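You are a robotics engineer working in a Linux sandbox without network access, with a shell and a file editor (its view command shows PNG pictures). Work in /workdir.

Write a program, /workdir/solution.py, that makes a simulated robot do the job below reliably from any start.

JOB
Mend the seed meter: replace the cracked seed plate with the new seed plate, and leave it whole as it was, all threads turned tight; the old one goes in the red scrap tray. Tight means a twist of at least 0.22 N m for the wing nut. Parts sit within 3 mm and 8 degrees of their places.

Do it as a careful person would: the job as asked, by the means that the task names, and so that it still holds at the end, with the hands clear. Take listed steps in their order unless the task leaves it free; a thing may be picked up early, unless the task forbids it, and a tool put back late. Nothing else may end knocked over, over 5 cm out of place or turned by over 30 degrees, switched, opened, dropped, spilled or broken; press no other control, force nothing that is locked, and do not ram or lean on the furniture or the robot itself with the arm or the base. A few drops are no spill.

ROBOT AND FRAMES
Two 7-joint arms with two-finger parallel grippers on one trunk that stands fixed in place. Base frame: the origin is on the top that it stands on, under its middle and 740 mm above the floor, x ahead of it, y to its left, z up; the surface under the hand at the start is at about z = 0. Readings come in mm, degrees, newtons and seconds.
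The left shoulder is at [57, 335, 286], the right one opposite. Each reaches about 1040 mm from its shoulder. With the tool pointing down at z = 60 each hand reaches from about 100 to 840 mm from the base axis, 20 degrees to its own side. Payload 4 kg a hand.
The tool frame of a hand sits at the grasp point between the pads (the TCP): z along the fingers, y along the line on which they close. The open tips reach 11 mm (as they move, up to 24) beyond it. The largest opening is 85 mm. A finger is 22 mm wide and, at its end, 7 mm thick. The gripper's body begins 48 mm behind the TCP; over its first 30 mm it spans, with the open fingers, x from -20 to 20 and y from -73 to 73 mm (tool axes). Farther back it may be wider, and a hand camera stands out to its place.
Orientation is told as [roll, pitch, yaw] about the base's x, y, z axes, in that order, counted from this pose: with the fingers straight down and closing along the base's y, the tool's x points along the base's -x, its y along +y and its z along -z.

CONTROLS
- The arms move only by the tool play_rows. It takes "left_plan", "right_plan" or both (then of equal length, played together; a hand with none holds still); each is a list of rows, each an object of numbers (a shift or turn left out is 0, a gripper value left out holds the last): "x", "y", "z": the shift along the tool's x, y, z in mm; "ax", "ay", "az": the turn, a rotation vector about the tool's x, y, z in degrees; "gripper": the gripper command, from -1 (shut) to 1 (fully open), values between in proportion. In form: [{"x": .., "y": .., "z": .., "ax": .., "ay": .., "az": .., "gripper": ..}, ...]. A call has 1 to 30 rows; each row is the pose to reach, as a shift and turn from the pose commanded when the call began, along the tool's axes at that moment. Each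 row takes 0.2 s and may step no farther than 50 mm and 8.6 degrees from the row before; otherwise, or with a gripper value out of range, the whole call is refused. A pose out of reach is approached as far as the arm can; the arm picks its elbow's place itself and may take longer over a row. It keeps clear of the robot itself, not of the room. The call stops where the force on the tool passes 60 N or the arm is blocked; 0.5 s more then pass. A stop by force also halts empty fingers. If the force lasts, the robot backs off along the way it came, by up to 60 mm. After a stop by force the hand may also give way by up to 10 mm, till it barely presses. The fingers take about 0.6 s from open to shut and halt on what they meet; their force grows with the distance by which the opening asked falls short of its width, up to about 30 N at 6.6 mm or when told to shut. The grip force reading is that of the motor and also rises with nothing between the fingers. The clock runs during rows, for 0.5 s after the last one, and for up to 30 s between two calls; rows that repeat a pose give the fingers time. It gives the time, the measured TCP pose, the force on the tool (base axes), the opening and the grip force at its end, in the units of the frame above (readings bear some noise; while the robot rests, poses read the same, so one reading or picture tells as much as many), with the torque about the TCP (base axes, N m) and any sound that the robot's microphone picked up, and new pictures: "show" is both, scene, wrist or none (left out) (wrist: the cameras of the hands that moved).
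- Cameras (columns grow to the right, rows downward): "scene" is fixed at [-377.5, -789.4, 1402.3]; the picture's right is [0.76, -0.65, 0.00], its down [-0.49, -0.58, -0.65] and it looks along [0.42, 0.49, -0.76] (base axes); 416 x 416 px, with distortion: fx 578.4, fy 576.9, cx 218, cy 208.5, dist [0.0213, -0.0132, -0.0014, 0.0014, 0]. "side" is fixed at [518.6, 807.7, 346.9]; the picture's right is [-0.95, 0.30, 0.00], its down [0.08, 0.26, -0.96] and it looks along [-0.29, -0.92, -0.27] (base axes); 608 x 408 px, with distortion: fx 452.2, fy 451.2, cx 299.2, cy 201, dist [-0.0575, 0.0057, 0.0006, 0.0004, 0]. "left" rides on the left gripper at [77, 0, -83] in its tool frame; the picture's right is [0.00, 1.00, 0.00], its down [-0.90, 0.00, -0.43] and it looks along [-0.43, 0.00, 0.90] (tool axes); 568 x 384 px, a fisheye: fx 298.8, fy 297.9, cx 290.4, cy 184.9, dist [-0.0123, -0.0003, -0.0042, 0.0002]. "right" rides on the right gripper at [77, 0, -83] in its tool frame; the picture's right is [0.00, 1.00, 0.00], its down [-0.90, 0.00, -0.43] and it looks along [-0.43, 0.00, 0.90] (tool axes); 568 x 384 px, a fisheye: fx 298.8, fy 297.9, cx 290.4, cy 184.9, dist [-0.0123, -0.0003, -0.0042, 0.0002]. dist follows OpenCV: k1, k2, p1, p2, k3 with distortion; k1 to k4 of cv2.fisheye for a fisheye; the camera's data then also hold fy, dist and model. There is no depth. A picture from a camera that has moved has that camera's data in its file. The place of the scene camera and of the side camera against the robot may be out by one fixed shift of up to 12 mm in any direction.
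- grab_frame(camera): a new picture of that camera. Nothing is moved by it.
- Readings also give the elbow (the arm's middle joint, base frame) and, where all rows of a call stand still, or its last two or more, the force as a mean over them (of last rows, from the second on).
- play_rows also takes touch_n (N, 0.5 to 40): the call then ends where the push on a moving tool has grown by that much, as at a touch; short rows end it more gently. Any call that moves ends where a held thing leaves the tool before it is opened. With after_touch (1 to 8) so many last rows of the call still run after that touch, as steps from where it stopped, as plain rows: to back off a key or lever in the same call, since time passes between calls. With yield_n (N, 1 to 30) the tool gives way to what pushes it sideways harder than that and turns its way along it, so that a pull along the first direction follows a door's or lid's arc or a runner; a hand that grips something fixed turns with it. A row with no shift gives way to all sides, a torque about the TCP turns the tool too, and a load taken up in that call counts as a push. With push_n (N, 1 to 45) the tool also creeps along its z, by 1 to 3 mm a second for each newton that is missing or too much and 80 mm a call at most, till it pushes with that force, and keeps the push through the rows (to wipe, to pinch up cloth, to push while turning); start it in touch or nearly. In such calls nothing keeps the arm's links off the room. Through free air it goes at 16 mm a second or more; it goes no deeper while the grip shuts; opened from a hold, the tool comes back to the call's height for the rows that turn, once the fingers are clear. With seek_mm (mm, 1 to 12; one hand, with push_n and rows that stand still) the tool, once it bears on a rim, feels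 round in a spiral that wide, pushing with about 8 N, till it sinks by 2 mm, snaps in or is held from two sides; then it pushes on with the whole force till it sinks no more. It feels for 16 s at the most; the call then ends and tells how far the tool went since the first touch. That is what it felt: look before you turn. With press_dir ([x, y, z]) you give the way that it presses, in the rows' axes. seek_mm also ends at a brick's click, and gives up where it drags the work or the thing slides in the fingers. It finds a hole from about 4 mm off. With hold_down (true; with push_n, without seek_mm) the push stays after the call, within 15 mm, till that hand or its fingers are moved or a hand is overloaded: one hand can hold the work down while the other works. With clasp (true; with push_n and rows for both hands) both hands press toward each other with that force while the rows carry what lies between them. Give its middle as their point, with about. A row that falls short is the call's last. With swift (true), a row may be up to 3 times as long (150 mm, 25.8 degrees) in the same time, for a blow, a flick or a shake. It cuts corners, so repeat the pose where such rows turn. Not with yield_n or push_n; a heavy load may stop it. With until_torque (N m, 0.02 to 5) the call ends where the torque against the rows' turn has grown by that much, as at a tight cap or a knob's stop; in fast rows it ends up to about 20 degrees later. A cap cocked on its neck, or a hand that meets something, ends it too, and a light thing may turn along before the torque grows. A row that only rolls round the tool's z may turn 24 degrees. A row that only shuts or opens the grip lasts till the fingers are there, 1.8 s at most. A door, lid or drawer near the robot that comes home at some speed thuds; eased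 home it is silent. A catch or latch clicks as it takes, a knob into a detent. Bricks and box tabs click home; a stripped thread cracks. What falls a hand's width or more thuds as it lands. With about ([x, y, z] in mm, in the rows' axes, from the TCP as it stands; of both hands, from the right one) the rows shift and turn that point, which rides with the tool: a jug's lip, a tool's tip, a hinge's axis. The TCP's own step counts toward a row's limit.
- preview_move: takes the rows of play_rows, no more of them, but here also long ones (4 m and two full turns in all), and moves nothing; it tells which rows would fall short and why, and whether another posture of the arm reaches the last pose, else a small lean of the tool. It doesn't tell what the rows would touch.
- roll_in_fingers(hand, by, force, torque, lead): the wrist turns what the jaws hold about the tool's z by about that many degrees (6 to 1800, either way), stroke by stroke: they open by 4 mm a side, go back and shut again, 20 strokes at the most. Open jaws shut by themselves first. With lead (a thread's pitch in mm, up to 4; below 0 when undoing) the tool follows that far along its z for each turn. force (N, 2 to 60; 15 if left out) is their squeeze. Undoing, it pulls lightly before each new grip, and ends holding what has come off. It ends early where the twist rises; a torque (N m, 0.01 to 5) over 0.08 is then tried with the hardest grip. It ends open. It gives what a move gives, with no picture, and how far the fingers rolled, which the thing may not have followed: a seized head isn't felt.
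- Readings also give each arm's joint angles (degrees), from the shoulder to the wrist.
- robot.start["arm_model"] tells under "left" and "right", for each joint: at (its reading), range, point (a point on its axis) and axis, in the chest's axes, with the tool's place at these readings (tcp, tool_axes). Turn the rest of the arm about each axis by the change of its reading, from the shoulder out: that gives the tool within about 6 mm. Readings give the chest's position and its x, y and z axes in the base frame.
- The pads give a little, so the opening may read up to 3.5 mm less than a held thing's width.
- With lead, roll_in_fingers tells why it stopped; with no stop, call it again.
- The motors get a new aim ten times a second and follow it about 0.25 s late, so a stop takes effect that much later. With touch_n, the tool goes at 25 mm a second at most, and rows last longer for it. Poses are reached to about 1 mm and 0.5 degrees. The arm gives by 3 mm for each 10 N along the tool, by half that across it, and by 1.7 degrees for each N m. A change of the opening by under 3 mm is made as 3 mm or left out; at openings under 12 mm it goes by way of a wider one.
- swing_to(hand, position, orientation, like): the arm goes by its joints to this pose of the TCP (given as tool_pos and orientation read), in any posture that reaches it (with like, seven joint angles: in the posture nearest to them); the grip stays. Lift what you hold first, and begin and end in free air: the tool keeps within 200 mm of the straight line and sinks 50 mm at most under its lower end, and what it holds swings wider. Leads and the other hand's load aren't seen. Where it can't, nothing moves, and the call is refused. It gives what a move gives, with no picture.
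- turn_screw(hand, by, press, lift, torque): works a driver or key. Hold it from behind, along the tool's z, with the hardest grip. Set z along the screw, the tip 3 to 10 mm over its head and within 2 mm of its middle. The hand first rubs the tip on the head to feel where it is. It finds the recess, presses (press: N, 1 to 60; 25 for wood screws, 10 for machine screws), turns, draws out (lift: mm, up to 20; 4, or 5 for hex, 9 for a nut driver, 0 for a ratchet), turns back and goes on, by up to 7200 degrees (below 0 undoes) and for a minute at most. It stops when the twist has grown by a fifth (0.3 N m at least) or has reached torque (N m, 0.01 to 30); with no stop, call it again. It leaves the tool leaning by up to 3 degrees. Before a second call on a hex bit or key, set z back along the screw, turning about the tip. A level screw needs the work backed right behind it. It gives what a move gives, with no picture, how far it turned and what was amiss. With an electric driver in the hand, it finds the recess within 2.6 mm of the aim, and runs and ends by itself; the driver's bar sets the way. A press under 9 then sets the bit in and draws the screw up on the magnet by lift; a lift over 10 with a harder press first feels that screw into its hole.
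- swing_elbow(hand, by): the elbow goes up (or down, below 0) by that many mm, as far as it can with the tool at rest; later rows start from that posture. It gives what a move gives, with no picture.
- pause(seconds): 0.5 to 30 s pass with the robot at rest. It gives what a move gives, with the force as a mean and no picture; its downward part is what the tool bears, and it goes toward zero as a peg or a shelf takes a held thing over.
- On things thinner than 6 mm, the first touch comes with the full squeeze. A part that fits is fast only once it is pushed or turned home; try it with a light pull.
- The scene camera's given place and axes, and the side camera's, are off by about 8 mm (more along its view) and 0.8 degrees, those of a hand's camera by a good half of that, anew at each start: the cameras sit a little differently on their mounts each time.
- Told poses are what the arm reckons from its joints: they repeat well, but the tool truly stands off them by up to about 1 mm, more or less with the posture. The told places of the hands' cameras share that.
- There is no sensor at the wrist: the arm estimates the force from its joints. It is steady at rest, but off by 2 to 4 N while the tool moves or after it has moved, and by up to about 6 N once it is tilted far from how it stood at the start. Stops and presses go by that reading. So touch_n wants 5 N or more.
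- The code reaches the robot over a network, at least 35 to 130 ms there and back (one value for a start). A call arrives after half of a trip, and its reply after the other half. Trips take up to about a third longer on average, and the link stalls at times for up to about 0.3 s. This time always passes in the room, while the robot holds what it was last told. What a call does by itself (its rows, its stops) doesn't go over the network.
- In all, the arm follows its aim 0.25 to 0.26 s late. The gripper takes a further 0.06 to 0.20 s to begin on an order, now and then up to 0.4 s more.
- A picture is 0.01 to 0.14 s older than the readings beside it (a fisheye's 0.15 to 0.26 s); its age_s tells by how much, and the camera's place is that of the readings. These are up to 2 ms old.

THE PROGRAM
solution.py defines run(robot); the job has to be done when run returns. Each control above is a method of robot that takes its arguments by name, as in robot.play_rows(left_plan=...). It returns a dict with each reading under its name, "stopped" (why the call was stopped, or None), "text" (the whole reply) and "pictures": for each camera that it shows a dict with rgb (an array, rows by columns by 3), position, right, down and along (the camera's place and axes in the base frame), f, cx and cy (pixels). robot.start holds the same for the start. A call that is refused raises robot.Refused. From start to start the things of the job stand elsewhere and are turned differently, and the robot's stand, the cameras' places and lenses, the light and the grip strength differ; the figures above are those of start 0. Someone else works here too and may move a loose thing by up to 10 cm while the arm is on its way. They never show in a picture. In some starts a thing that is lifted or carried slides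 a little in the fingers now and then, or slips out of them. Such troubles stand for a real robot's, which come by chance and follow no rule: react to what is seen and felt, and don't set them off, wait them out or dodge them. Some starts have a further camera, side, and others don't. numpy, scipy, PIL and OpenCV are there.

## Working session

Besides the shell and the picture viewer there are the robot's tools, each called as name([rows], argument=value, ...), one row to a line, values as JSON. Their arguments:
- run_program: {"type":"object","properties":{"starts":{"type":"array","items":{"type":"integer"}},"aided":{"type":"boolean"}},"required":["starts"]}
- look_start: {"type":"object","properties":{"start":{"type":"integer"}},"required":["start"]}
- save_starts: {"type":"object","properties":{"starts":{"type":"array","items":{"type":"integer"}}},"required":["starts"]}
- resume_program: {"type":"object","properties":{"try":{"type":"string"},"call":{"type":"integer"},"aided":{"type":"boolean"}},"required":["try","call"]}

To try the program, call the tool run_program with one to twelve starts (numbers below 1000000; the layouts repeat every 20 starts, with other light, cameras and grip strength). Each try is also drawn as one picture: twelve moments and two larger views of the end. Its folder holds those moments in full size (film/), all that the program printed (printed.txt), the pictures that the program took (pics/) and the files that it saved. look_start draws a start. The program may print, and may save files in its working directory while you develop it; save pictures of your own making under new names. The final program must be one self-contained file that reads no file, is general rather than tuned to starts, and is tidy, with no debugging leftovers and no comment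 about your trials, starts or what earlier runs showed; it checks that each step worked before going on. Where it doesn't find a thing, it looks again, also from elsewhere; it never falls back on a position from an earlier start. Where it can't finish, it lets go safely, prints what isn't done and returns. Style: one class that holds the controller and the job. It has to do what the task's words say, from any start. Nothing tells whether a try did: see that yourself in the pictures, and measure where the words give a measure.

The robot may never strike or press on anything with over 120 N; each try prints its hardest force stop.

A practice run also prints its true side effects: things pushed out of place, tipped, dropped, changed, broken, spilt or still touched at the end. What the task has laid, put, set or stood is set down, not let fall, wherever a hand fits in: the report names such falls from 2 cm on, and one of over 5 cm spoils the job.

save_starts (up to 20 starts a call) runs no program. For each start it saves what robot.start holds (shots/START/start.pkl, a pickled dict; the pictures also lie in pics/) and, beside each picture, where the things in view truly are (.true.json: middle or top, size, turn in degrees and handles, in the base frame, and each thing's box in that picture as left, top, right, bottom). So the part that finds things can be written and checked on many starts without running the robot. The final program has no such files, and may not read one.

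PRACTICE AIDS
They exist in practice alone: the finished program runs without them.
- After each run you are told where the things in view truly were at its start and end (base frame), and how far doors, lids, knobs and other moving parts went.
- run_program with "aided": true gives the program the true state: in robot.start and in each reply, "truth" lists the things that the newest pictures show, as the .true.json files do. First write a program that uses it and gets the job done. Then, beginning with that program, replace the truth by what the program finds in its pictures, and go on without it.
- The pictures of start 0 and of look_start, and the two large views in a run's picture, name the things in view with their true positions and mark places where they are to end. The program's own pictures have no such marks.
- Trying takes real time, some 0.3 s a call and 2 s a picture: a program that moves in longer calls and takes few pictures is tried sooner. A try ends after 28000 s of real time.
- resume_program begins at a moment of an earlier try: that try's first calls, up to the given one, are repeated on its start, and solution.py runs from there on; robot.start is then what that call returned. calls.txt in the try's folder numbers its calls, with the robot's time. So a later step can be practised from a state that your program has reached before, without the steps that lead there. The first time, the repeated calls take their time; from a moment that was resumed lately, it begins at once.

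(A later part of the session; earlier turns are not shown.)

resume_program(try="013_start0", call=23, aided=true)

```text
start 0: the program ran to its end; ended at 113 s after 46 calls; force stops 0; side effects: none; picture: runs/018_start0/film.png
truly, at the start (base frame, mm): seed plate middle [243.0, 304.0, 11.0], turned 145.0 degrees; cut-off brush middle [355.0, 50.0, 51.0], turned -90.0 degrees; hub cone middle [290.0, 50.0, 68.0], turned -90.0 degrees; wing nut middle [290.0, 50.0, 89.0], turned -90.0 degrees; cracked seed plate middle [290.0, 50.0, 47.0], turned -90.0 degrees; red scrap tray top [310.0, -240.0, 4.0], turned -90.0 degrees; leaflet middle [601.0, -11.0, 133.0], turned -91.0 degrees; red scrap tray middle [310.0, -240.0, 13.0], turned -90.0 degrees
truly, at the end (base frame, mm): seed plate middle [243.0, 304.0, 11.0], turned 145.0 degrees; cut-off brush middle [355.0, 50.0, 51.0], turned -90.0 degrees; hub cone middle [290.0, 50.0, 68.0], turned -96.0 degrees; wing nut middle [290.0, 50.0, 89.0], turned 163.0 degrees; cracked seed plate middle [290.0, 50.0, 47.0], turned -91.0 degrees; red scrap tray top [310.0, -240.0, 4.0], turned -90.0 degrees; red scrap tray middle [310.0, -240.0, 13.0], turned -90.0 degrees; leaflet middle [601.0, -11.0, 133.0], turned -91.0 degrees
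s 112.5 w 16.8 T -0.03 -90.0 
open 67.4 w 55.2 T -0.07 -90.0 
shut 67.5 w 16.8 T -0.07 -90.0 
0 64.4 w 16.8 T -0.03 -93.0 
1 61.5 w 16.8 T -0.06 -96.0 
2 58.6 w 16.8 T 0.05 -98.0 
3 55.4 w 17.2 T 0.02 -101.0 
4 52.6 w 17.2 T -0.01 -104.0 
5 49.5 w 17.2 T 0.02 -106.0 
6 46.5 w 17.2 T 0.14 -109.0 
7 43.6 w 17.2 T 0.14 -112.0 
8 40.8 w 17.2 T 0.18 -114.0 
9 37.9 w 17.2 T 0.24 -116.0 
10 34.8 w 17.2 T 0.15 -119.0 
11 31.8 w 17.7 T 0.23 -120.0 
12 28.7 w 17.7 T 0.2 -122.0 
13 26.0 w 17.7 T 0.13 -124.0 
14 22.8 w 17.7 T 0.24 -127.0 
15 19.8 w 17.7 T 0.38 -130.0 
16 17.1 w 17.7 T 0.39 -132.0 
17 14.1 w 17.7 T 0.18 -135.0 
18 10.8 w 17.7 T 0.3 -138.0 
19 8.1 w 17.9 T 0.34 -141.0 
20 5.1 w 17.9 T 0.48 -144.0 
21 2.1 w 17.9 T 0.42 -146.0 
22 -0.9 w 17.9 T 0.37 -149.0 
23 -3.8 w 17.9 T 0.3 -152.0 
24 -6.7 w 17.9 T 0.27 -155.0 
25 -9.6 w 17.9 T 0.32 -158.0 
26 -12.8 w 17.9 T 0.46 -161.0 
27 -15.7 w 17.9 T 0.51 -163.0 
28 -18.5 w 18.4 T 0.51 -166.0 
29 -21.5 w 18.4 T 0.65 -169.0 
30 -24.5 w 18.4 T 0.79 -172.0 
31 -27.5 w 18.4 T 0.74 -175.0 
32 -30.3 w 18.4 T 0.68 -178.0 
33 -33.2 w 18.4 T 0.64 180.0 
34 -36.2 w 18.4 T 0.69 177.0 
35 -39.2 w 18.9 T 0.7 174.0 
36 -42.2 w 18.9 T 0.71 171.0 
37 -45.2 w 18.9 T 0.78 168.0 
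38 -48.0 w 18.9 T 1.1 166.0 
39 -50.9 w 19.1 T 1.2 163.0 
40 -53.2 w 20.5 T 1.24 163.0 
41 -56.2 w 22.3 T 1.52 163.0 
42 -58.5 w 23.9 T 1.76 163.0 
open -61.7 w 55.7 T -0.02 163.0
```

```bash
cd /workdir && wc -l src/*.py dev/*.py && cat src/d_job.py
```

```text
   179 src/a_geometry.py
   196 src/b_things.py
   322 src/c_vision.py
   840 src/d_job.py
    47 dev/base.py
    13 dev/col.py
    10 dev/crop.py
    14 dev/d1.py
    22 dev/d2.py
    95 dev/dims.py
    28 dev/drops.py
    10 dev/dropset.py
    20 dev/e1.py
    29 dev/e2.py
    27 dev/e3.py
    41 dev/e4.py
    31 dev/e5.py
    27 dev/e6.py
    21 dev/e7.py
    52 dev/e8.py
     5 dev/ed.py
    56 dev/edge.py
    28 dev/f1.py
    14 dev/f2.py
    19 dev/f3.py
    25 dev/g1.py
    14 dev/g2.py
    43 dev/geo.py
    73 dev/harness.py
    31 dev/lib.py
    17 dev/m1.py
    14 dev/mont.py
    16 dev/off.py
    18 dev/p1.py
    15 dev/p2.py
     8 dev/show.py
    17 dev/t1.py
    33 dev/t2.py
  2470 total
# ---------------------------------------------------------------- the controller and the job

CRUISE = 170.0          # TCP height at which an empty hand passes over the meter
HIGH = 390.0            # TCP height above everything on the bench
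CARRY = 102.0           # height of a carried part's underside
LOOK = 45.0             # how far above a grip the hand takes its last look
STEEP = 45.0            # a lean of the tool that is only taken up and given up from the straight pose
NUT_ROOM = 54.0         # the opening at which the fingers turn freely round the wing nut
STOP_TORQUE = 0.35      # ends a tightening stroke, N m
PROOF_TORQUE = 0.42     # the nut has to bear this, N m
GOOD_MATCH = 0.58
FAIR_MATCH = 0.4        # is enough for a part that is seen in its seat
TIME_LIMIT = 2400.0


class SeedMeterJob:
    """A step that goes wrong raises RuntimeError; it is then begun again from a new look."""

    def __init__(self, robot):
        self.robot = robot
        self.state = dict(robot.start)
        self.deadline = self.state['time_s'] + TIME_LIMIT
        self.arms = {hand: self.arm_sizes(hand) for hand in ('left', 'right')}
        self.fixtures = [(TRUNK, shift()), *[(ARM_COLUMN, shift(*arm.shoulder[:2])) for arm in self.arms.values()]]
        self.hand = 'left'
        self.mounts = {}        # each hand camera's true seat, once measured
        self.view = None
        self.places = {}        # where the things were last seen
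        self.lost = set()       # parts that may no longer be there
        self.fallen = set()     # parts that slipped and have not been set down since
        self.held = None
        self.hold = None        # the held part's pose in the tool frame
        self.width = None       # and the opening that it should keep
        self.failed_poses = []
        self.bare = np.zeros(BENCH_GRID.shape[:2], bool)
        self.clutter = room_map(self.bare)      # distance from what is not part of the job
        self.relief = None
        self.spots = []

    # ------------------------------------------------------------ the job

    def run(self):
        steps = [
            ('survey the bench', self.survey),
            ('take off the wing nut', lambda: self.take_off('nut')),
            ('take off the cone', lambda: self.take_off('cone')),
            ('take off the brush', lambda: self.take_off('brush')),
            ('put the cracked plate in the scrap tray', self.scrap_old_plate),
            ('fit the new plate', lambda: self.fit('new plate')),
            ('fit the brush', lambda: self.fit('brush')),
            ('fit the cone', lambda: self.fit('cone')),
            ('put on and tighten the wing nut', self.tighten_nut),
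            ('check the work', self.inspect),
        ]
        for number, (title, step) in enumerate(steps):
            if not self.persist(title, step):
                print('Not done:', ', '.join(title for title, _ in steps[number:]))
                break
        else:
            print('The seed meter is mended.')
        self.deadline = self.state['time_s'] + 120
        self.persist('withdraw the hand', self.withdraw)

    def persist(self, title, step, attempts=8):
        for attempt in range(attempts):
            try:
                if attempt > 0:
                    self.free_hand()
                step()
                return True
            except RuntimeError as trouble:
                print(f'{title}: {trouble}')
            except TimeoutError as trouble:
                print(f'{title}: {trouble}')
                break
        return False

    def survey(self):
        """Clears the view, finds the meter, the tray and the new plate, and charts the bench."""
        self.places, self.mounts = {}, {}
        for self.hand in ('right', 'left'):
            self.move(at_height(self.tool(), max(HIGH, self.tool()[2, 3])) @ shift(x=20), opening=85)
            if self.hand == 'right':
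                self.swing(self.parked())
        overview = self.discover('meter')
        views = self.gauge_camera()
        for name in ('old plate', 'brush', 'cone', 'nut'):
            self.places[name] = self.seat(name)
        if not self.track(views, 'nut'):
            raise RuntimeError('the wing nut is not seen on the meter')
        views.insert(0, mounted(overview, self.mounts[self.hand]))
        for name in ('tray', 'new plate'):
            views.append(self.discover(name, views[:1]))
        self.chart(views)

    def take_off(self, name):
        self.bring(name, self.parking_goals, self.is_aside)

    def scrap_old_plate(self):
        if not self.track([self.view], 'tray'):
            self.discover('tray')
        self.bring('old plate', self.tray_goals, self.is_in_tray)

    def fit(self, name):
        self.bring(name, self.seat_goals, self.is_seated)

    def inspect(self):
        """Looks the meter and the tray over, and puts right what is loose."""
        views = self.look_round(self.places['meter'])
        for name in PARTS:
            if not self.track(views, name):
                self.lost.add(name)
        self.fit('brush')
        if 'old plate' in self.lost or not self.is_in_tray('old plate'):
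            self.scrap_old_plate()
        for name in ('new plate', 'cone', 'nut'):
            if name in self.lost:
                self.find(name)
            if not self.is_seated(name):
                raise RuntimeError(f'the {name} is not in its place')

    def withdraw(self):
        if self.held:
            self.move(shift(z=-min(self.load_points()[:, 2]) - 2) @ self.tool(), pace=4, touch_n=6)
            self.release()
        self.free_hand()
        self.move(self.aloft(self.tool()))

    # ------------------------------------------------------------ where things belong

    def seat(self, name):
        return self.places['meter'] @ THINGS[name].seat

    def is_seated(self, name, pose=None):
        """Whether the part is in its place; the nut may still be anywhere on its thread."""
        offset = inverse(self.seat(name)) @ (self.places[name] if pose is None else pose)
        highest = THREAD_LENGTH + 3 if name == 'nut' else 2.5
        turned = yaw_of(offset) if name == 'brush' else 0
        return (np.hypot(*offset[:2, 3]) < 2.5 and -3 < offset[2, 3] < highest
                and tilt_of(offset) < 6 and abs(turned) < 8)

    def is_aside(self, name):
        return self.places[name][2, 3] < 2.5 and tilt_of(self.places[name]) < 8

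    def is_in_tray(self, name):
        offset = inverse(self.places['tray']) @ self.places[name]
        return (name not in self.fallen and abs(offset[:2, 3]).max() < 25
                and offset[2, 3] < TRAY_FLOOR + 4 and tilt_of(offset) < 6)

    def seat_goals(self, name, hold):
        """Goals for a part that is held like this are (tool pose, cost, how to put it there)."""
        step = 30 if name in ('nut', 'cone') else THINGS[name].symmetry
        return [(self.seat(name) @ turn(z=yaw) @ inverse(hold), lean_of(hold), self.insert)
                for yaw in range(0, 360, step) if is_squarely_held(THINGS[name], hold)]

    def tray_goals(self, name, hold):
        return [(self.places['tray'] @ shift(x, y, TRAY_FLOOR) @ turn(z=yaw) @ inverse(hold),
                 lean_of(hold) + math.hypot(x, y), self.lay_in_tray)
                for x, y, yaw in itertools.product((-10, 0, 10), (-10, 0, 10), range(0, 360, 30))
                if is_squarely_held(THINGS[name], hold)]

    def parking_goals(self, name, hold, width):
        """Free spots of the bench, with the tool leaning so that the part comes as near upright as it can."""
        item, steepest, goals = THINGS[name], righting_pitch(hold), []
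        for pitch in steepest - np.sign(steepest) * np.arange(0, 32 if abs(steepest) > 30 else 1, 6):
            tool = tool_pose((0, 0, 0), 0, pitch)
            part = carried(tool @ hold, item.shape.points)
            height = max(-part[:, 2].min(), 1 - carried(tool, hand_points(width))[:, 2].min())
            tool = shift(*-part[:, :2].mean(axis=0), height) @ tool
            cost = tilt_cost(item, tilt_of(tool @ hold)) + 8 * (height + part[:, 2].min()) + pitch ** 2 / 200
            goals += [(spot @ turn(z=yaw) @ tool, cost + extra, self.set_down)
                      for spot, extra in self.spots for yaw in range(0, 360, 30)]
        return goals

    def free_spots(self, name):
        """Bare spots near the meter with room round the part, as (pose, cost)."""
        bare, in_sight = bench_map(self.view, self.view.masks['bench'])
        newly_covered = in_sight & (bare < 0.5) & ~hidden_cells(self.view, self.others(None), 10)
        room = room_map(~self.bare | newly_covered | (self.relief[::2, ::2, 0] > 0))[::3, ::3].ravel()
        cells = BENCH_GRID[::3, ::3].reshape(-1, 3)
        needed = np.linalg.norm(THINGS[name].shape.points - THINGS[name].middle, axis=1).max() + 8
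        costs = (np.linalg.norm(cells - self.places['meter'][:3, 3], axis=1) / 10
                 + np.maximum(0, needed + 40 - room) / 2 + np.where(room < needed, np.inf, 0))
        spots = []
        while len(spots) < 12 and np.isfinite(costs.min()):
            best = cells[costs.argmin()]
            spots.append((shift(*best), costs.min()))
            costs[np.linalg.norm(cells - best, axis=1) < 50] = np.inf
        return [(spot, cost - spots[0][1]) for spot, cost in spots]

    # ------------------------------------------------------------ moving a part

    def bring(self, name, goals, arrived):
        """Takes the part to one of its goals, by way of the bench if it has to be righted, until it is seen there."""
        for _ in range(5):
            if name in self.lost:
                self.find(name)
            if arrived(name):
                return
            if name == 'nut' and self.is_seated(name):
                self.unscrew_nut()
            else:
                plan = self.approach(name, goals)
                self.grasp(name, plan.pick, plan.width)
                self.lift(name)
            self.put_down(goals)
        raise RuntimeError(f'the {name} does not get to its place')

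    def approach(self, name, goals):
        """Hovers over the part until a new look finds it where the plan expects it."""
        for _ in range(5):
            before, plan = self.places[name], self.plan(name, goals)
            self.use(plan.hand)
            self.travel(shift(z=LOOK) @ plan.pick, plan.width + plan.room)
            if not self.track([self.look()], name):
                self.find(name)
            elif is_near(before, self.places[name], 8, 10):
                if plan.width == THINGS[name].width and tilt_of(before) < 5:
                    plan.pick = self.places[name] @ inverse(before) @ plan.pick
                else:
                    middles = [carried(pose, THINGS[name].middle) for pose in (before, self.places[name])]
                    plan.pick = shift(*(middles[1] - middles[0])[:2]) @ plan.pick
                return plan
        raise RuntimeError(f'the {name} does not stay where it is seen')

    def grasp(self, name, pick, width):
        self.lost.add(name)
        self.move(shift(z=LOOK - 15) @ pick)
        self.move(pick, pace=5, settle=1, touch_n=8)
        if math.dist(self.tool()[:3, 3], pick[:3, 3]) > 2.5:
            self.failed_poses.append(pick)
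            raise RuntimeError(f'the fingers met something on the way to the {name}')
        self.grip(0)
        self.width = self.opening()
        if not -5 < self.width - width < 6:
            self.failed_poses.append(pick)
            raise RuntimeError(f'the fingers missed the {name}')

    def lift(self, name):
        """Measures how the part sits in the fingers, and raises it."""
        view = self.look()
        merit, pose = fine_pose([view], THINGS[name], self.places[name], (2, 2, 0.5, 1, 1, 5), self.others(name))
        self.held, self.hold = name, inverse(view.tool) @ (pose if merit > GOOD_MATCH else self.places[name])
        self.move(self.raised(self.tool()), pace=15, settle=1)

    def raised(self, tool):
        """The tool pose, lifted as far as needed for its load to pass over the meter."""
        lowest = carried(tool @ self.hold, THINGS[self.held].shape.points)[:, 2].min()
        return shift(z=max(0, CARRY - lowest)) @ tool

    def put_down(self, goals):
        """Carries the held part to the best of its goals, leaves it there and looks at it."""
        name = self.held
        self.look_at_load()
        goal = self.reachable_goal(goals)
        if lean_of(goal.tool) > STEEP:
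            self.move(self.raised(straightened(goal.tool)), pace=25)
        self.move(self.raised(goal.tool), pace=25, settle=2)
        goal.put(goal.tool)
        self.release()
        self.fallen.discard(name)
        if tilt_of(self.places[name]) < 30:
            self.track([self.look()], name)

    def set_down(self, tool):
        self.move(shift(z=18) @ tool, pace=15)
        self.move(shift(z=-5) @ tool, pace=3, touch_n=6)
        if self.tool()[2, 3] > tool[2, 3] + 8:
            self.failed_poses.append(tool)
            raise RuntimeError(f'the {self.held} met something on the way down')

    def lay_in_tray(self, tool):
        before, view = self.places['tray'], self.look()
        if not (self.track([view], 'tray') or self.locate([view], 'tray')):
            raise RuntimeError('the tray is not where it was')
        tool = shift(*(self.places['tray'] - before)[:2, 3]) @ tool
        self.move(at_height(tool, self.tool()[2, 3]), pace=25)
        self.set_down(tool)

    def insert(self, tool):
        """Lowers the held part on to its stud, shaft or pins."""
        on_meter = inverse(self.places['meter']) @ tool @ self.hold
        home = self.seat(self.held)[2, 3] + (THREAD_LENGTH if self.held == 'nut' else 0)
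        entries = THINGS[self.held].entries
        for attempt in range(4):
            for entry in entries:
                self.line_up(on_meter, entry + 4)
            self.move(shift(z=home - 2 - self.load()[2, 3]) @ self.tool(), pace=4, touch_n=7)
            if attempt > 0 and self.load()[2, 3] > home + 2.5:
                down = self.tool()[:3, :3].T @ [0, 0, -1]
                self.play([np.zeros(6)] * 2, push_n=9, seek_mm=3, press_dir=down.round(4).tolist())
< truncated lines 332-604 >
...pose in self.known(name).items()
                 for shape, colour in THINGS[other].coats]
        if not loose:
            return patches(views, item, coats, item.middle[2:], np.where(self.clutter > 5, 100, -1), 3)
        self.map_room()
        tops = grown(self.relief[::2, ::2, 0] * (self.clutter > 5), int(item.patch[1] / BENCH_CELL))
        near = np.linalg.norm((BENCH_GRID - views[0].tool[:3, 3])[..., :2], axis=2) < 230
        return patches(views, item, coats, range(8, 100, 8), np.where(near & (self.clutter > 5), tops + 28, -1))

    def locate(self, views, name):
        """Looks for the thing in all of the pictures. One picture will only do for a thing that stands on the bench."""
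        item, others, loose = THINGS[name], self.others(name), len(views) > 1

        def best_about(middle, rests):
            return best_of((merit * plausibility(item, pose, others + self.fixtures, self.clutter), pose)
                           for merit, pose in poses_about(views, item, middle, rests, loose, others))

        match, middles = (0.0, None), self.sightings(views, name, loose)
        for middle in middles + ([carried(self.seat(name), item.middle)] if loose else []):
            if match[0] < 0.8:
                match = best_of([match, best_about(middle, yaws_of(item, shift()) + (item.tipped if loose else []))])
        if loose and 0 < match[0] < 0.8:
            rests = [turn(*angles) @ at_origin(match[1]) for angles in itertools.product(range(-20, 21, 10), repeat=3)]
            match = best_of([match, best_about(carried(match[1], item.middle), rests)])
        return self.note(name, match)

    def discover(self, name, views=()):
        """Finds a thing that stands on the bench, in these views or from high above. Gives the view that showed it."""
        for view in itertools.chain(views, self.wide_views()):
            if self.locate([view], name):
                return view
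        raise RuntimeError(f'the {name} is nowhere to be seen')

    def find(self, name):
        """Finds a part however it lies: from above its last place, and then from wherever its colour shows."""
        self.lost.add(name)
        sighted = (shift(*middle) for view in self.wide_views() for middle in self.sightings([view], name, False)[:2])
        for place in itertools.chain([self.places[name]], sighted):
            if self.search(name, place):
                if math.dist(self.places[name][:2, 3], self.tool()[:2, 3]) < 110 or self.search(name, self.places[name]):
                    return
        raise RuntimeError(f'the {name} is nowhere to be seen')

    def search(self, name, place):
        """Looks round the place for the part, and for the parked ones that it may have knocked."""
        views = self.look_round(place)
        near = [other for other in self.known(name) if other in PARTS and not self.is_seated(other)
                and math.dist(self.places[other][:2, 3], self.tool()[:2, 3]) < 170]
        knocked = [other for other in near if not self.track(views, other)]
        self.lost.update([name, *knocked])
        found = self.locate(views, name)
        for other in knocked:
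            self.locate(views, other)
        return found

    def track_meter(self, view):
        merit, pose = fine_pose([view], THINGS['meter'], self.places['meter'], (1.5, 1.5, 0.5, 0.02, 0.02, 0.3),
                                self.others('meter'))
        if merit > FAIR_MATCH:
            self.places['meter'] = pose

    def gauge_camera(self):
        """Measures the camera's seat on the hand, and the meter's place, from three sides. Gives these views."""
        meter, first, fits = self.places['meter'], not self.mounts, []
        views = self.look_round(meter, CRUISE)

        def scene(numbers):
            pose = shift(*numbers[6:8]) @ start @ turn(z=numbers[8])
            parts = [(THINGS[name].shape, pose @ THINGS[name].seat) for name in ('old plate', 'brush', 'cone')]
            parts = parts if first else self.others('meter')
            return [(mounted(view, motion(numbers[:6])), THINGS['meter'].shape, pose, parts) for view in views]

        for yaw in range(0, 360, 90 if first else 360):
            start = shift(*meter[:2, 3]) @ turn(z=yaw_of(meter) + yaw)
            numbers, share = fit_edges(scene, (4, 4, 6, 0.5, 0.5, 0.5, 10, 10, 3), (14, 10, 7, 5, 3, 2, 1.5, 1.5))
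            view, _, pose, _ = scene(numbers)[-1]
            brush = fine_pose([view], THINGS['brush'], pose @ THINGS['brush'].seat, RESTING)[0] if first else 0
            fits.append((share + brush, share, motion(numbers[:6]), pose))
        _, share, mount, pose = best_of(fits)
        if share < GOOD_MATCH:
            raise RuntimeError('the pictures of the meter do not agree')
        self.mounts[self.hand], self.places['meter'] = mount, pose
        self.view = mounted(self.view, mount)
        return [mounted(view, mount) for view in views]

    def look_at_load(self):
        """Measures how the held part sits in the fingers now."""
        view, item, others = self.look(), THINGS[self.held], self.others(self.held)
        guess = self.load()
        merit, pose = fine_pose([view], item, guess, (0.3, 0.3, 0.3, 0.3, 0.5, 0.5), others, view.tool, (2, 1.5, 1.5))
        if merit < 0.8 or not is_near(guess, pose, 0.4, 1):
            leaning = [nudged(guess, (0, 0, 0, 0, angle, 0), view.tool) for angle in range(-30, 31, 5)]
            slides = offset_grid(14, 2, view.tool[:3, 0], view.tool[:3, 2])
            merit, pose = best_of(fine_pose([view], item, start, (3, 1, 3, 1.5, 5, 3), others, view.tool)
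                                  for start in [pose, *rough_poses([view], item, leaning, slides, others, 8)])
        if merit > 0.5:
            self.hold = inverse(view.tool) @ pose

    def load(self):
        return self.tool() @ self.hold

    def load_points(self):
        return carried(self.load(), THINGS[self.held].shape.points)

    # ------------------------------------------------------------ the arms

    def arm_sizes(self, hand):
        model = self.state['arm_model'][hand]
        points = np.array(model['point']) + self.state['chest position']
        tcp = np.array(model['tcp']) + self.state['chest position']
        upper, fore, wrist = np.linalg.norm(np.diff([points[1], points[3], points[5], tcp], axis=0), axis=1)
        return SimpleNamespace(shoulder=np.r_[points[0, :2], points[1, 2]], upper=upper, fore=fore, wrist=wrist,
                               sense=float(np.sign(model['axis'][0][2])))

    def posture(self, hand, pose):
        """The wrist's distance from the shoulder, and roughly the joint angles with the elbow up."""
        arm = self.arms[hand]
        x, y, z = pose[:3, 3] - arm.wrist * pose[:3, 2] - arm.shoulder
        distance, azimuth = math.hypot(x, y, z), math.atan2(y, x)
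        span = min(max(distance, 200), arm.upper + arm.fore - 1)
        bend = math.acos((span ** 2 - arm.upper ** 2 - arm.fore ** 2) / (2 * arm.upper * arm.fore))
        lean = math.acos(z / distance) - math.acos((arm.upper ** 2 + span ** 2 - arm.fore ** 2) / (2 * arm.upper * span))
        outward = pose[0, 2] * math.cos(azimuth) + pose[1, 2] * math.sin(azimuth)
        flex = math.acos(min(1.0, outward * math.sin(lean + bend) + pose[2, 2] * math.cos(lean + bend)))
        roll = math.radians(wrapped(heading_of(pose) - math.degrees(azimuth) - 180))
        return distance, [math.degrees(angle) for angle in (arm.sense * azimuth, lean, 0, bend, 0, flex, arm.sense * roll)]

    def strain(self, hand, pose):
        """A cost for working at this pose and up to cruising height; infinite where the arm cannot."""
        near, joints = self.posture(hand, pose)
        far = self.posture(hand, at_height(pose, max(pose[2, 3], CRUISE)))[0]
        if min(near, far) < 255 or max(near, far) > 724 or joints[5] > 110 or abs(joints[6]) > 160:
            return np.inf
        return max(0, 285 - near) + max(0, far - 690) / 1.5 + max(0, abs(joints[6]) - 125) / 3

    def free_yaw(self, hand, place):
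        """The tool's yaw over this place at which the wrist is in the middle of its range."""
        x, y, _ = place[:3, 3] - self.arms[hand].shoulder
        return math.degrees(math.atan2(y, x)) + 180

    def over(self, place, nearest, farthest, height, yaw):
        """A tool pose at this height, as near above the place as the arm's reach allows."""
        shoulder = self.arms[self.hand].shoulder[:2]
        reach = place[:2, 3] - shoulder
        return tool_pose((*(shoulder + unit(reach) * np.clip(np.linalg.norm(reach), nearest, farthest)), height), yaw)

    def lookout(self, place, height):
        """A pose above the place, or as much nearer the meter as the hand needs to turn round freely."""
        self.map_room()
        for share in np.linspace(0, 1, 11):
            spot = shift(*((1 - share) * place[:2, 3] + share * self.places['meter'][:2, 3]))
            pose = self.over(spot, 240, 640, height, self.free_yaw(self.hand, spot))
            if all(self.overlaps(pose @ turn(z=roll), 63)[2] < -15 for roll in range(-120, 121, 30)):
                break
        return pose

    def aloft(self, pose):
        return self.over(pose, 350, 350, HIGH, heading_of(pose))

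    def parked(self):
        arm = self.arms[self.hand]
        return shift(*arm.shoulder[:2]) @ turn(z=-85 * arm.sense) @ tool_pose((300, 0, HIGH), 180 - 90 * arm.sense)

    def use(self, hand):
        if hand != self.hand:
            self.rise()
            self.move(self.aloft(self.tool()))
            self.swing(self.parked())
            self.hand = hand
        if hand not in self.mounts:
            self.gauge_camera()

    def rise(self):
        if self.tool()[2, 3] < CRUISE - 5:
            self.move(at_height(self.tool(), CRUISE))
        if lean_of(self.tool()) > STEEP:
            self.move(straightened(self.tool()))

    def travel(self, goal, opening, upright_elbow=False):
        """Takes the empty hand to the goal, clear of everything, and lets it come to rest."""
        above = at_height(goal, max(goal[2, 3], CRUISE))
        if upright_elbow or not is_near(at_height(self.tool(), 0), at_height(goal, 0), 12, 12):
            self.rise()
            joints, wanted = self.reading('joint angles'), self.posture(self.hand, above)[1]
            twisted = abs(joints[2]) > (10 if upright_elbow else 40) or abs(joints[6] - wanted[6]) > 70
            if self.tool()[2, 3] > HIGH - 20:
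                self.swing(goal if goal[2, 3] > HIGH else self.aloft(goal))
            elif goal[2, 3] > HIGH or not self.is_straight_way(self.tool(), above) or twisted and (
                    abs(joints[2]) > 60 or math.dist(self.tool()[:2, 3], goal[:2, 3]) > 120):
                self.move(self.aloft(self.tool()))
                self.swing(goal if goal[2, 3] > HIGH else self.aloft(goal))
            elif twisted:
                self.swing(above)
            if goal[2, 3] < above[2, 3] and not is_near(self.tool(), above, 4, 4):
                self.move(above, opening=opening)
        self.move(goal, opening=opening, settle=2)

    def is_straight_way(self, start, end):
        self.map_room()
        return all(np.isfinite(self.strain(self.hand, pose)) and self.overlaps(pose, 63)[1] < 0
                   for pose in way_between(start, end, 7))

    # ------------------------------------------------------------ the controls

    def call(self, control, **arguments):
        if self.state['time_s'] > self.deadline:
            raise TimeoutError('the time is up')
        try:
            reply = getattr(self.robot, control)(**arguments)
        except self.robot.Refused as refusal:
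            raise RuntimeError(f'{control} was refused: {refusal}') from None
        self.state.update(reply)
        if self.held and (self.opening() < self.width - 8 or 'left the tool' in (reply.get('stopped') or '')):
            name, self.held = self.held, None
            self.places[name] = self.load()
            self.fallen.add(name)
            raise RuntimeError(f'the {name} slipped out of the fingers')
        return reply

    def reading(self, name):
        return np.array(self.state[f'{self.hand}_{name}'], float)

    def opening(self):
        return float(self.reading('gripper_width'))

    def tool(self):
        pose = shift(*self.reading('tool_pos'))
        pose[:3, :3] = Rotation.from_euler('xyz', self.reading('orientation'), degrees=True).as_matrix()
        return pose @ turn(y=180)

    def rows(self, steps, opening=None):
        """The hand's plan for steps that are each a shift and a rotation vector."""
        rows = [dict(zip(('x', 'y', 'z', 'ax', 'ay', 'az'), map(float, step))) for step in steps]
        if opening is not None:
            rows[0]['gripper'] = float(np.clip(opening / 42.5 - 1, -1, 1))
        return {f'{self.hand}_plan': rows}

    def play(self, steps, opening=None, **options):
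        """Plays the steps, and tells whether they were stopped."""
        return bool(self.call('play_rows', **self.rows(steps, opening), **options)['stopped'])

    def is_in_reach(self, poses):
        steps = [between(self.tool(), pose) for pose in poses]
        return 'every row is in reach' in self.call('preview_move', **self.rows(steps))['text']

    def grip(self, opening):
        self.play([np.zeros(6)] * 2, opening)

    def twist(self, angle, rise=0.0, opening=None, settle=0, **options):
        """Sets the fingers, then rolls the tool clockwise about its axis while it rises."""
        count = math.ceil(abs(angle) / 22.6)
        shares = np.minimum(np.arange(0 if opening is not None else 1, count + settle + 1) / count, 1)
        return self.play([[0, 0, -rise * share, 0, 0, angle * share] for share in shares], opening, **options)

    def move(self, goal, pace=45.0, settle=0, opening=None, **options):
        """Goes straight to the goal by rows of pace mm. A touch, if asked for, ends it early."""
        for _ in range(4):
            step = between(self.tool(), goal)
            count = max(1, math.ceil(np.linalg.norm(step[:3]) / pace), math.ceil(np.linalg.norm(step[3:]) / 8))
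            shares = np.minimum(np.arange(1, count + settle + 1) / count, 1)[:30]
            stopped = self.play(shares[:, None] * step, opening, **options)
            if (stopped and 'touch_n' in options) or (shares[-1] == 1 and is_near(self.tool(), goal, 6, 4)):
                return
            if stopped:
                break
        self.failed_poses.append(goal)
        raise RuntimeError(f'the {self.hand} hand did not get where it was sent')

    def swing(self, goal):
        """Goes by the joints to the goal, with the elbow up."""
        angles = Rotation.from_matrix((goal @ turn(y=180))[:3, :3]).as_euler('xyz', degrees=True)
        self.call('swing_to', hand=self.hand, position=goal[:3, 3].tolist(), orientation=angles.tolist(),
                  like=self.posture(self.hand, goal)[1])


def run(robot):
    SeedMeterJob(robot).run()
```

```bash
cd /workdir && sed -n 255,535p src/d_job.py
```

```text
        goal = self.reachable_goal(goals)
        if lean_of(goal.tool) > STEEP:
            self.move(self.raised(straightened(goal.tool)), pace=25)
        self.move(self.raised(goal.tool), pace=25, settle=2)
        goal.put(goal.tool)
        self.release()
        self.fallen.discard(name)
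        if tilt_of(self.places[name]) < 30:
            self.track([self.look()], name)

    def set_down(self, tool):
        self.move(shift(z=18) @ tool, pace=15)
        self.move(shift(z=-5) @ tool, pace=3, touch_n=6)
        if self.tool()[2, 3] > tool[2, 3] + 8:
            self.failed_poses.append(tool)
            raise RuntimeError(f'the {self.held} met something on the way down')

    def lay_in_tray(self, tool):
        before, view = self.places['tray'], self.look()
        if not (self.track([view], 'tray') or self.locate([view], 'tray')):
            raise RuntimeError('the tray is not where it was')
        tool = shift(*(self.places['tray'] - before)[:2, 3]) @ tool
        self.move(at_height(tool, self.tool()[2, 3]), pace=25)
        self.set_down(tool)

    def insert(self, tool):
        """Lowers the held part on to its stud, shaft or pins."""
        on_meter = inverse(self.places['meter']) @ tool @ self.hold
        home = self.seat(self.held)[2, 3] + (THREAD_LENGTH if self.held == 'nut' else 0)
        entries = THINGS[self.held].entries
        for attempt in range(4):
            for entry in entries:
                self.line_up(on_meter, entry + 4)
            self.move(shift(z=home - 2 - self.load()[2, 3]) @ self.tool(), pace=4, touch_n=7)
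            if attempt > 0 and self.load()[2, 3] > home + 2.5:
                down = self.tool()[:3, :3].T @ [0, 0, -1]
                self.play([np.zeros(6)] * 2, push_n=9, seek_mm=3, press_dir=down.round(4).tolist())
            if self.load()[2, 3] < home + 2.5:
                return
            entries = entries[-1:]
            self.move(shift(z=max(0, entries[0] + 5 - self.load()[2, 3])) @ self.tool(), pace=10, settle=2)
        raise RuntimeError(f'the {self.held} does not go home')

    def line_up(self, on_meter, height):
        """Brings the held part over its seat, judging part and meter in the same picture."""
        self.move(shift(z=height - self.load()[2, 3]) @ self.tool(), pace=4, settle=2, touch_n=8)
        for _ in range(4):
            self.look_at_load()
            self.track_meter(self.view)
            goal = at_height(self.places['meter'] @ on_meter, height)
            if self.held in ('nut', 'cone'):
                goal = goal @ turn(z=yaw_of(inverse(goal) @ self.load()))
            error = between(goal, self.load())
            if np.hypot(*error[:2]) < 0.4 and np.linalg.norm(error[3:]) < 1:
                return
            self.move(goal @ inverse(self.hold), pace=5, settle=2)

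    def release(self):
        self.places[self.held] = self.load()
        self.held = None
        self.grip(self.width + FINGER_ROOM)
        self.move(shift(z=LOOK + 15) @ self.tool(), pace=20, settle=2)

    def free_hand(self):
        """After a trouble: parks what the hand still holds, and lifts the hand clear."""
        if self.held:
            self.move(self.raised(self.tool()), pace=15, settle=2)
            if lean_of(self.tool()) > STEEP:
                self.move(self.raised(straightened(self.tool())), settle=2)
            self.put_down(None)
        elif self.tool()[2, 3] < CRUISE - 5 and self.reading('finger_force') > 2:
            self.grip(self.opening() + 14)
        self.rise()

    # ------------------------------------------------------------ the wing nut

    def reach_for_nut(self, way):
        """Puts the fingers round the nut on the stud, to turn it clockwise (way 1) or back (way -1)."""
        seat = self.seat('nut')
        self.use(min(self.arms, key=lambda hand: 5 * (hand != self.hand) + self.strain(
            hand, tool_pose(seat[:3, 3] + [0, 0, 60], self.free_yaw(hand, seat)))))
        self.travel(self.lookout(seat, CRUISE), NUT_ROOM)
        self.track_meter(self.look())
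        if not self.track([self.view], 'nut'):
            self.find('nut')
        if not self.is_seated('nut'):
            raise RuntimeError('the wing nut is not on the stud')
        nut, item = self.places['nut'], THINGS['nut']
        position = np.r_[self.places['meter'][:2, 3], nut[2, 3] + item.floor + tip_length(item.width)]
        middle = self.free_yaw(self.hand, nut)
        middle += wrapped(yaw_of(nut) - 22.5 * way + 90 - middle, 180)
        self.travel(at_height(tool_pose(position, middle), CRUISE), NUT_ROOM, upright_elbow=True)
        self.twist(-90 * way)
        pick = tool_pose(position, middle + 90 * way)
        self.move(shift(z=LOOK - 15) @ pick, settle=1)
        self.grasp('nut', pick, item.width)

    def turn_nut(self, angle, rise, **options):
        """One stroke with the fingers shut. Tells whether it was stopped."""
        stopped = self.twist(angle, rise, opening=0, **options)
        if not -3 < self.opening() - THINGS['nut'].width < 5:
            raise RuntimeError('the fingers lost the wing nut')
        self.places['nut'] = self.tool() @ inverse(upright_grip(THINGS['nut'], math.copysign(22.5, -angle), 0))
        return stopped

    def unscrew_nut(self):
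        """Turns the nut back by half turns until it comes away with a light pull."""
        self.reach_for_nut(-1)
        for stroke in range(1, 25):
            height = self.tool()[2, 3]
            self.turn_nut(-180, THREAD_PITCH / 2 + 2)
            end, slack = self.tool(), 2.0
            if end[2, 3] - height > 1.9 or stroke * THREAD_PITCH / 2 > THREAD_LENGTH:
                self.move(shift(z=10) @ end, pace=2, touch_n=8)
                if self.tool()[2, 3] - end[2, 3] > 4.5:
                    self.places['nut'] = self.tool() @ inverse(end) @ self.places['nut']
                    self.lift('nut')
                    return
                self.move(at_height(self.tool(), height + THREAD_PITCH / 2), settle=1)
                self.grip(NUT_ROOM)
                slack = self.tool()[2, 3] - height - THREAD_PITCH / 2
            self.twist(180, -slack, opening=NUT_ROOM)
        raise RuntimeError('the wing nut does not come off')

    def tighten_nut(self):
        """Puts the nut on and turns it by half turns until it bears the proof torque."""
        self.fit('nut')
        self.reach_for_nut(1)
        depth = max(0.0, self.places['nut'][2, 3] - self.seat('nut')[2, 3]) + 0.5
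        for _ in range(20):
            sink = min(depth, THREAD_PITCH / 2)
            depth -= sink
            start, turned = heading_of(self.tool()), 0.0
            for _ in range(8):
                stopped = self.turn_nut(180 - turned, -sink, until_torque=STOP_TORQUE)
                if stopped and self.proof_torque() > PROOF_TORQUE:
                    self.check_nut_is_down(depth)
                    return
                turned, sink = (start - heading_of(self.tool()) + 60) % 360 - 60, 0.0
                if turned > 165:
                    break
            self.twist(-turned if stopped else -180, opening=NUT_ROOM)
        raise RuntimeError('the wing nut does not get tight')

    def proof_torque(self):
        """Turns on a little, and gives the twist that the nut bears until the fingers open."""
        self.play([[0, 0, 0, 0, 0, angle] for angle in (4, 8, 12, 12, 12)])
        bearing = self.reading('wrist_torque')[2]
        self.grip(NUT_ROOM)
        return bearing - self.reading('wrist_torque')[2]

    def check_nut_is_down(self, depth):
        """A nut that got tight early, and is seen to stand high, is taken off to be put on afresh."""
        self.move(at_height(self.tool(), CRUISE), pace=20, settle=2)
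        if not self.track([self.look()], 'nut') or depth > 3:
            self.find('nut')
        if depth > 3 and self.places['nut'][2, 3] > self.seat('nut')[2, 3] + 3:
            self.take_off('nut')
            raise RuntimeError('the wing nut bound before it was down')

    # ------------------------------------------------------------ choosing a grip and a goal

    def plan(self, name, goals):
        """The hand and the grip that give the easiest reach and the most room, here and at the goal."""
        self.map_room(name)
        item, place, options = THINGS[name], self.places[name], []
        for (pick, width, cost), room in itertools.product(grips_on(item, place), (FINGER_ROOM, TIGHT_ROOM)):
            lift = max(0.0, self.overlaps(pick, width, room)[0] + 0.5)
            if lift > 7.5:
                continue
            pick = shift(z=lift) @ pick
            hold = inverse(pick) @ place
            cost += (lift ** 2 + lean_of(pick) / 2 + self.crowding(pick, width, room) + 2 * (FINGER_ROOM - room)
                     + abs(wrapped(heading_of(pick) - heading_of(self.tool()))) / 30)
            least = tilt_cost(item, tilt_of(tool_pose((0, 0, 0), 0, righting_pitch(hold)) @ hold))
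            options += [SimpleNamespace(hand=hand, pick=pick, width=width, room=room, hold=hold, least=least,
                                        cost=cost + self.strain(hand, pick) + 25 * (hand != self.hand))
                        for hand in self.arms]
        best, lowest = None, np.inf
        for option in sorted(options, key=lambda option: option.cost + option.least)[:60]:
            if option.cost + option.least < lowest:
                cost = option.cost + self.best_goal(name, goals, option, lowest - option.cost).cost
                if cost < lowest:
                    best, lowest = option, cost
        if best is None:
            self.lost.add(name)
            raise RuntimeError(f'no way is seen to take the {name}')
        return best

    def best_goal(self, name, goals, grip, limit=np.inf):
        """The easiest goal for a part in this grip; failing those, a spot on the bench."""
        offers = [] if goals in (None, self.parking_goals) else goals(name, grip.hold)
        detour = 200 if goals not in (None, self.parking_goals) else 0
        if detour < limit:
            offers += [(tool, cost + detour, put)
                       for tool, cost, put in self.parking_goals(name, grip.hold, grip.width)]
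        best = SimpleNamespace(cost=limit, tool=None, put=None)
        for tool, cost, put in sorted(offers, key=lambda offer: offer[1]):
            if cost >= best.cost:
                break
            cost += self.carry_cost(grip.hand, grip.pick, tool)
            if cost < best.cost:
                lifted = [at_height(pose, max(pose[2, 3], CARRY + 24)) for pose in (grip.pick, tool)]
                cost += self.crowding(tool, grip.width) + max(
                    self.crowding(pose, grip.width) for pose in way_between(*lifted, 3)) / 4
            if cost < best.cost:
                best = SimpleNamespace(cost=cost, tool=tool, put=put)
        return best

    def reachable_goal(self, goals):
        """The best goal for the held part; a steep one only if the arm says that it can follow."""
        self.map_room(self.held)
        grip = SimpleNamespace(hand=self.hand, pick=self.tool(), hold=self.hold, width=round(self.width))
        for _ in range(12):
            goal = self.best_goal(self.held, goals, grip)
            if goal.tool is None:
                break
            if lean_of(goal.tool) <= STEEP or self.is_in_reach(
                    [self.raised(straightened(goal.tool)), self.raised(goal.tool), goal.tool]):
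                return goal
            self.failed_poses += [goal.tool] * 3
        raise RuntimeError(f'no place is seen for the {self.held}')

    def carry_cost(self, hand, start, end):
        turned = abs(wrapped(heading_of(end) - heading_of(start)))
        if turned > 130 or abs(self.posture(hand, end)[1][6] - self.posture(hand, start)[1][6]) > 130:
            return np.inf
        on_the_way = self.strain(hand, at_height(straightened(end), CRUISE)) if lean_of(end) > STEEP else 0
        return self.strain(hand, end) + on_the_way + turned / 8

    def map_room(self, name=None):
        """Maps what is in the hand's way, other than this part, and where the part could be parked."""
        things = [(THINGS[other].shape, pose) for other, pose in self.places.items() if other != name]
        self.relief = relief_map(things + self.fixtures, self.clutter)
        self.spots = self.free_spots(name) if name else []

    def overlaps(self, tool, width, room=FINGER_ROOM):
        """How deep the hand would be in each layer of the relief."""
        points = carried(tool, hand_points(width, room))
        return (map_values(self.relief, points) - points[:, 2:]).max(axis=0)

    def crowding(self, tool, width, room=FINGER_ROOM):
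        """A cost for how near the hand comes to other things, and for having failed at this pose before."""
        touching, close, near = self.overlaps(tool, width, room).clip(0, 6)
        failures = sum(is_near(at_height(tool, 0), at_height(failed, 0), 12, 12) for failed in self.failed_poses)
        return 100 * touching + 2.5 * close + 1.5 * near + 40 * failures

    # ------------------------------------------------------------ seeing

    def look(self):
        picture = self.call('grab_frame', camera=self.hand)['pictures'][self.hand]
        self.view = mounted(make_view(picture, self.tool(), self.opening()), self.mounts.get(self.hand, np.eye(4)))
        return self.view

    def look_round(self, place, height=210):
        """Three views from above the place, with the camera on different sides."""
        self.travel(self.lookout(place, height), 85, upright_elbow=True)
        views = []
        for roll in (-115, 230, -115):
            self.twist(roll, settle=2)
            views.append(self.look())
        return views

    def wide_views(self):
        arm = self.arms[self.hand]
        for azimuth in (45, 5, 80, -30):
            self.travel(shift(*arm.shoulder[:2]) @ turn(z=arm.sense * azimuth)
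                        @ tool_pose((360, 0, 450), -45 * arm.sense, 20), 85)
            yield self.look()

    def known(self, name):
        """The other things whose places are trusted."""
        return {other: self.load() if other == self.held else pose for other, pose in self.places.items()
                if other != name and (other not in self.lost or other == self.held)}

    def others(self, name):
        return [(THINGS[other].shape, pose) for other, pose in self.known(name).items()]

    def chart(self, views):
        """Maps the bare bench, and what stands on it besides the things of the job."""
        covered = np.zeros_like(self.bare)
```

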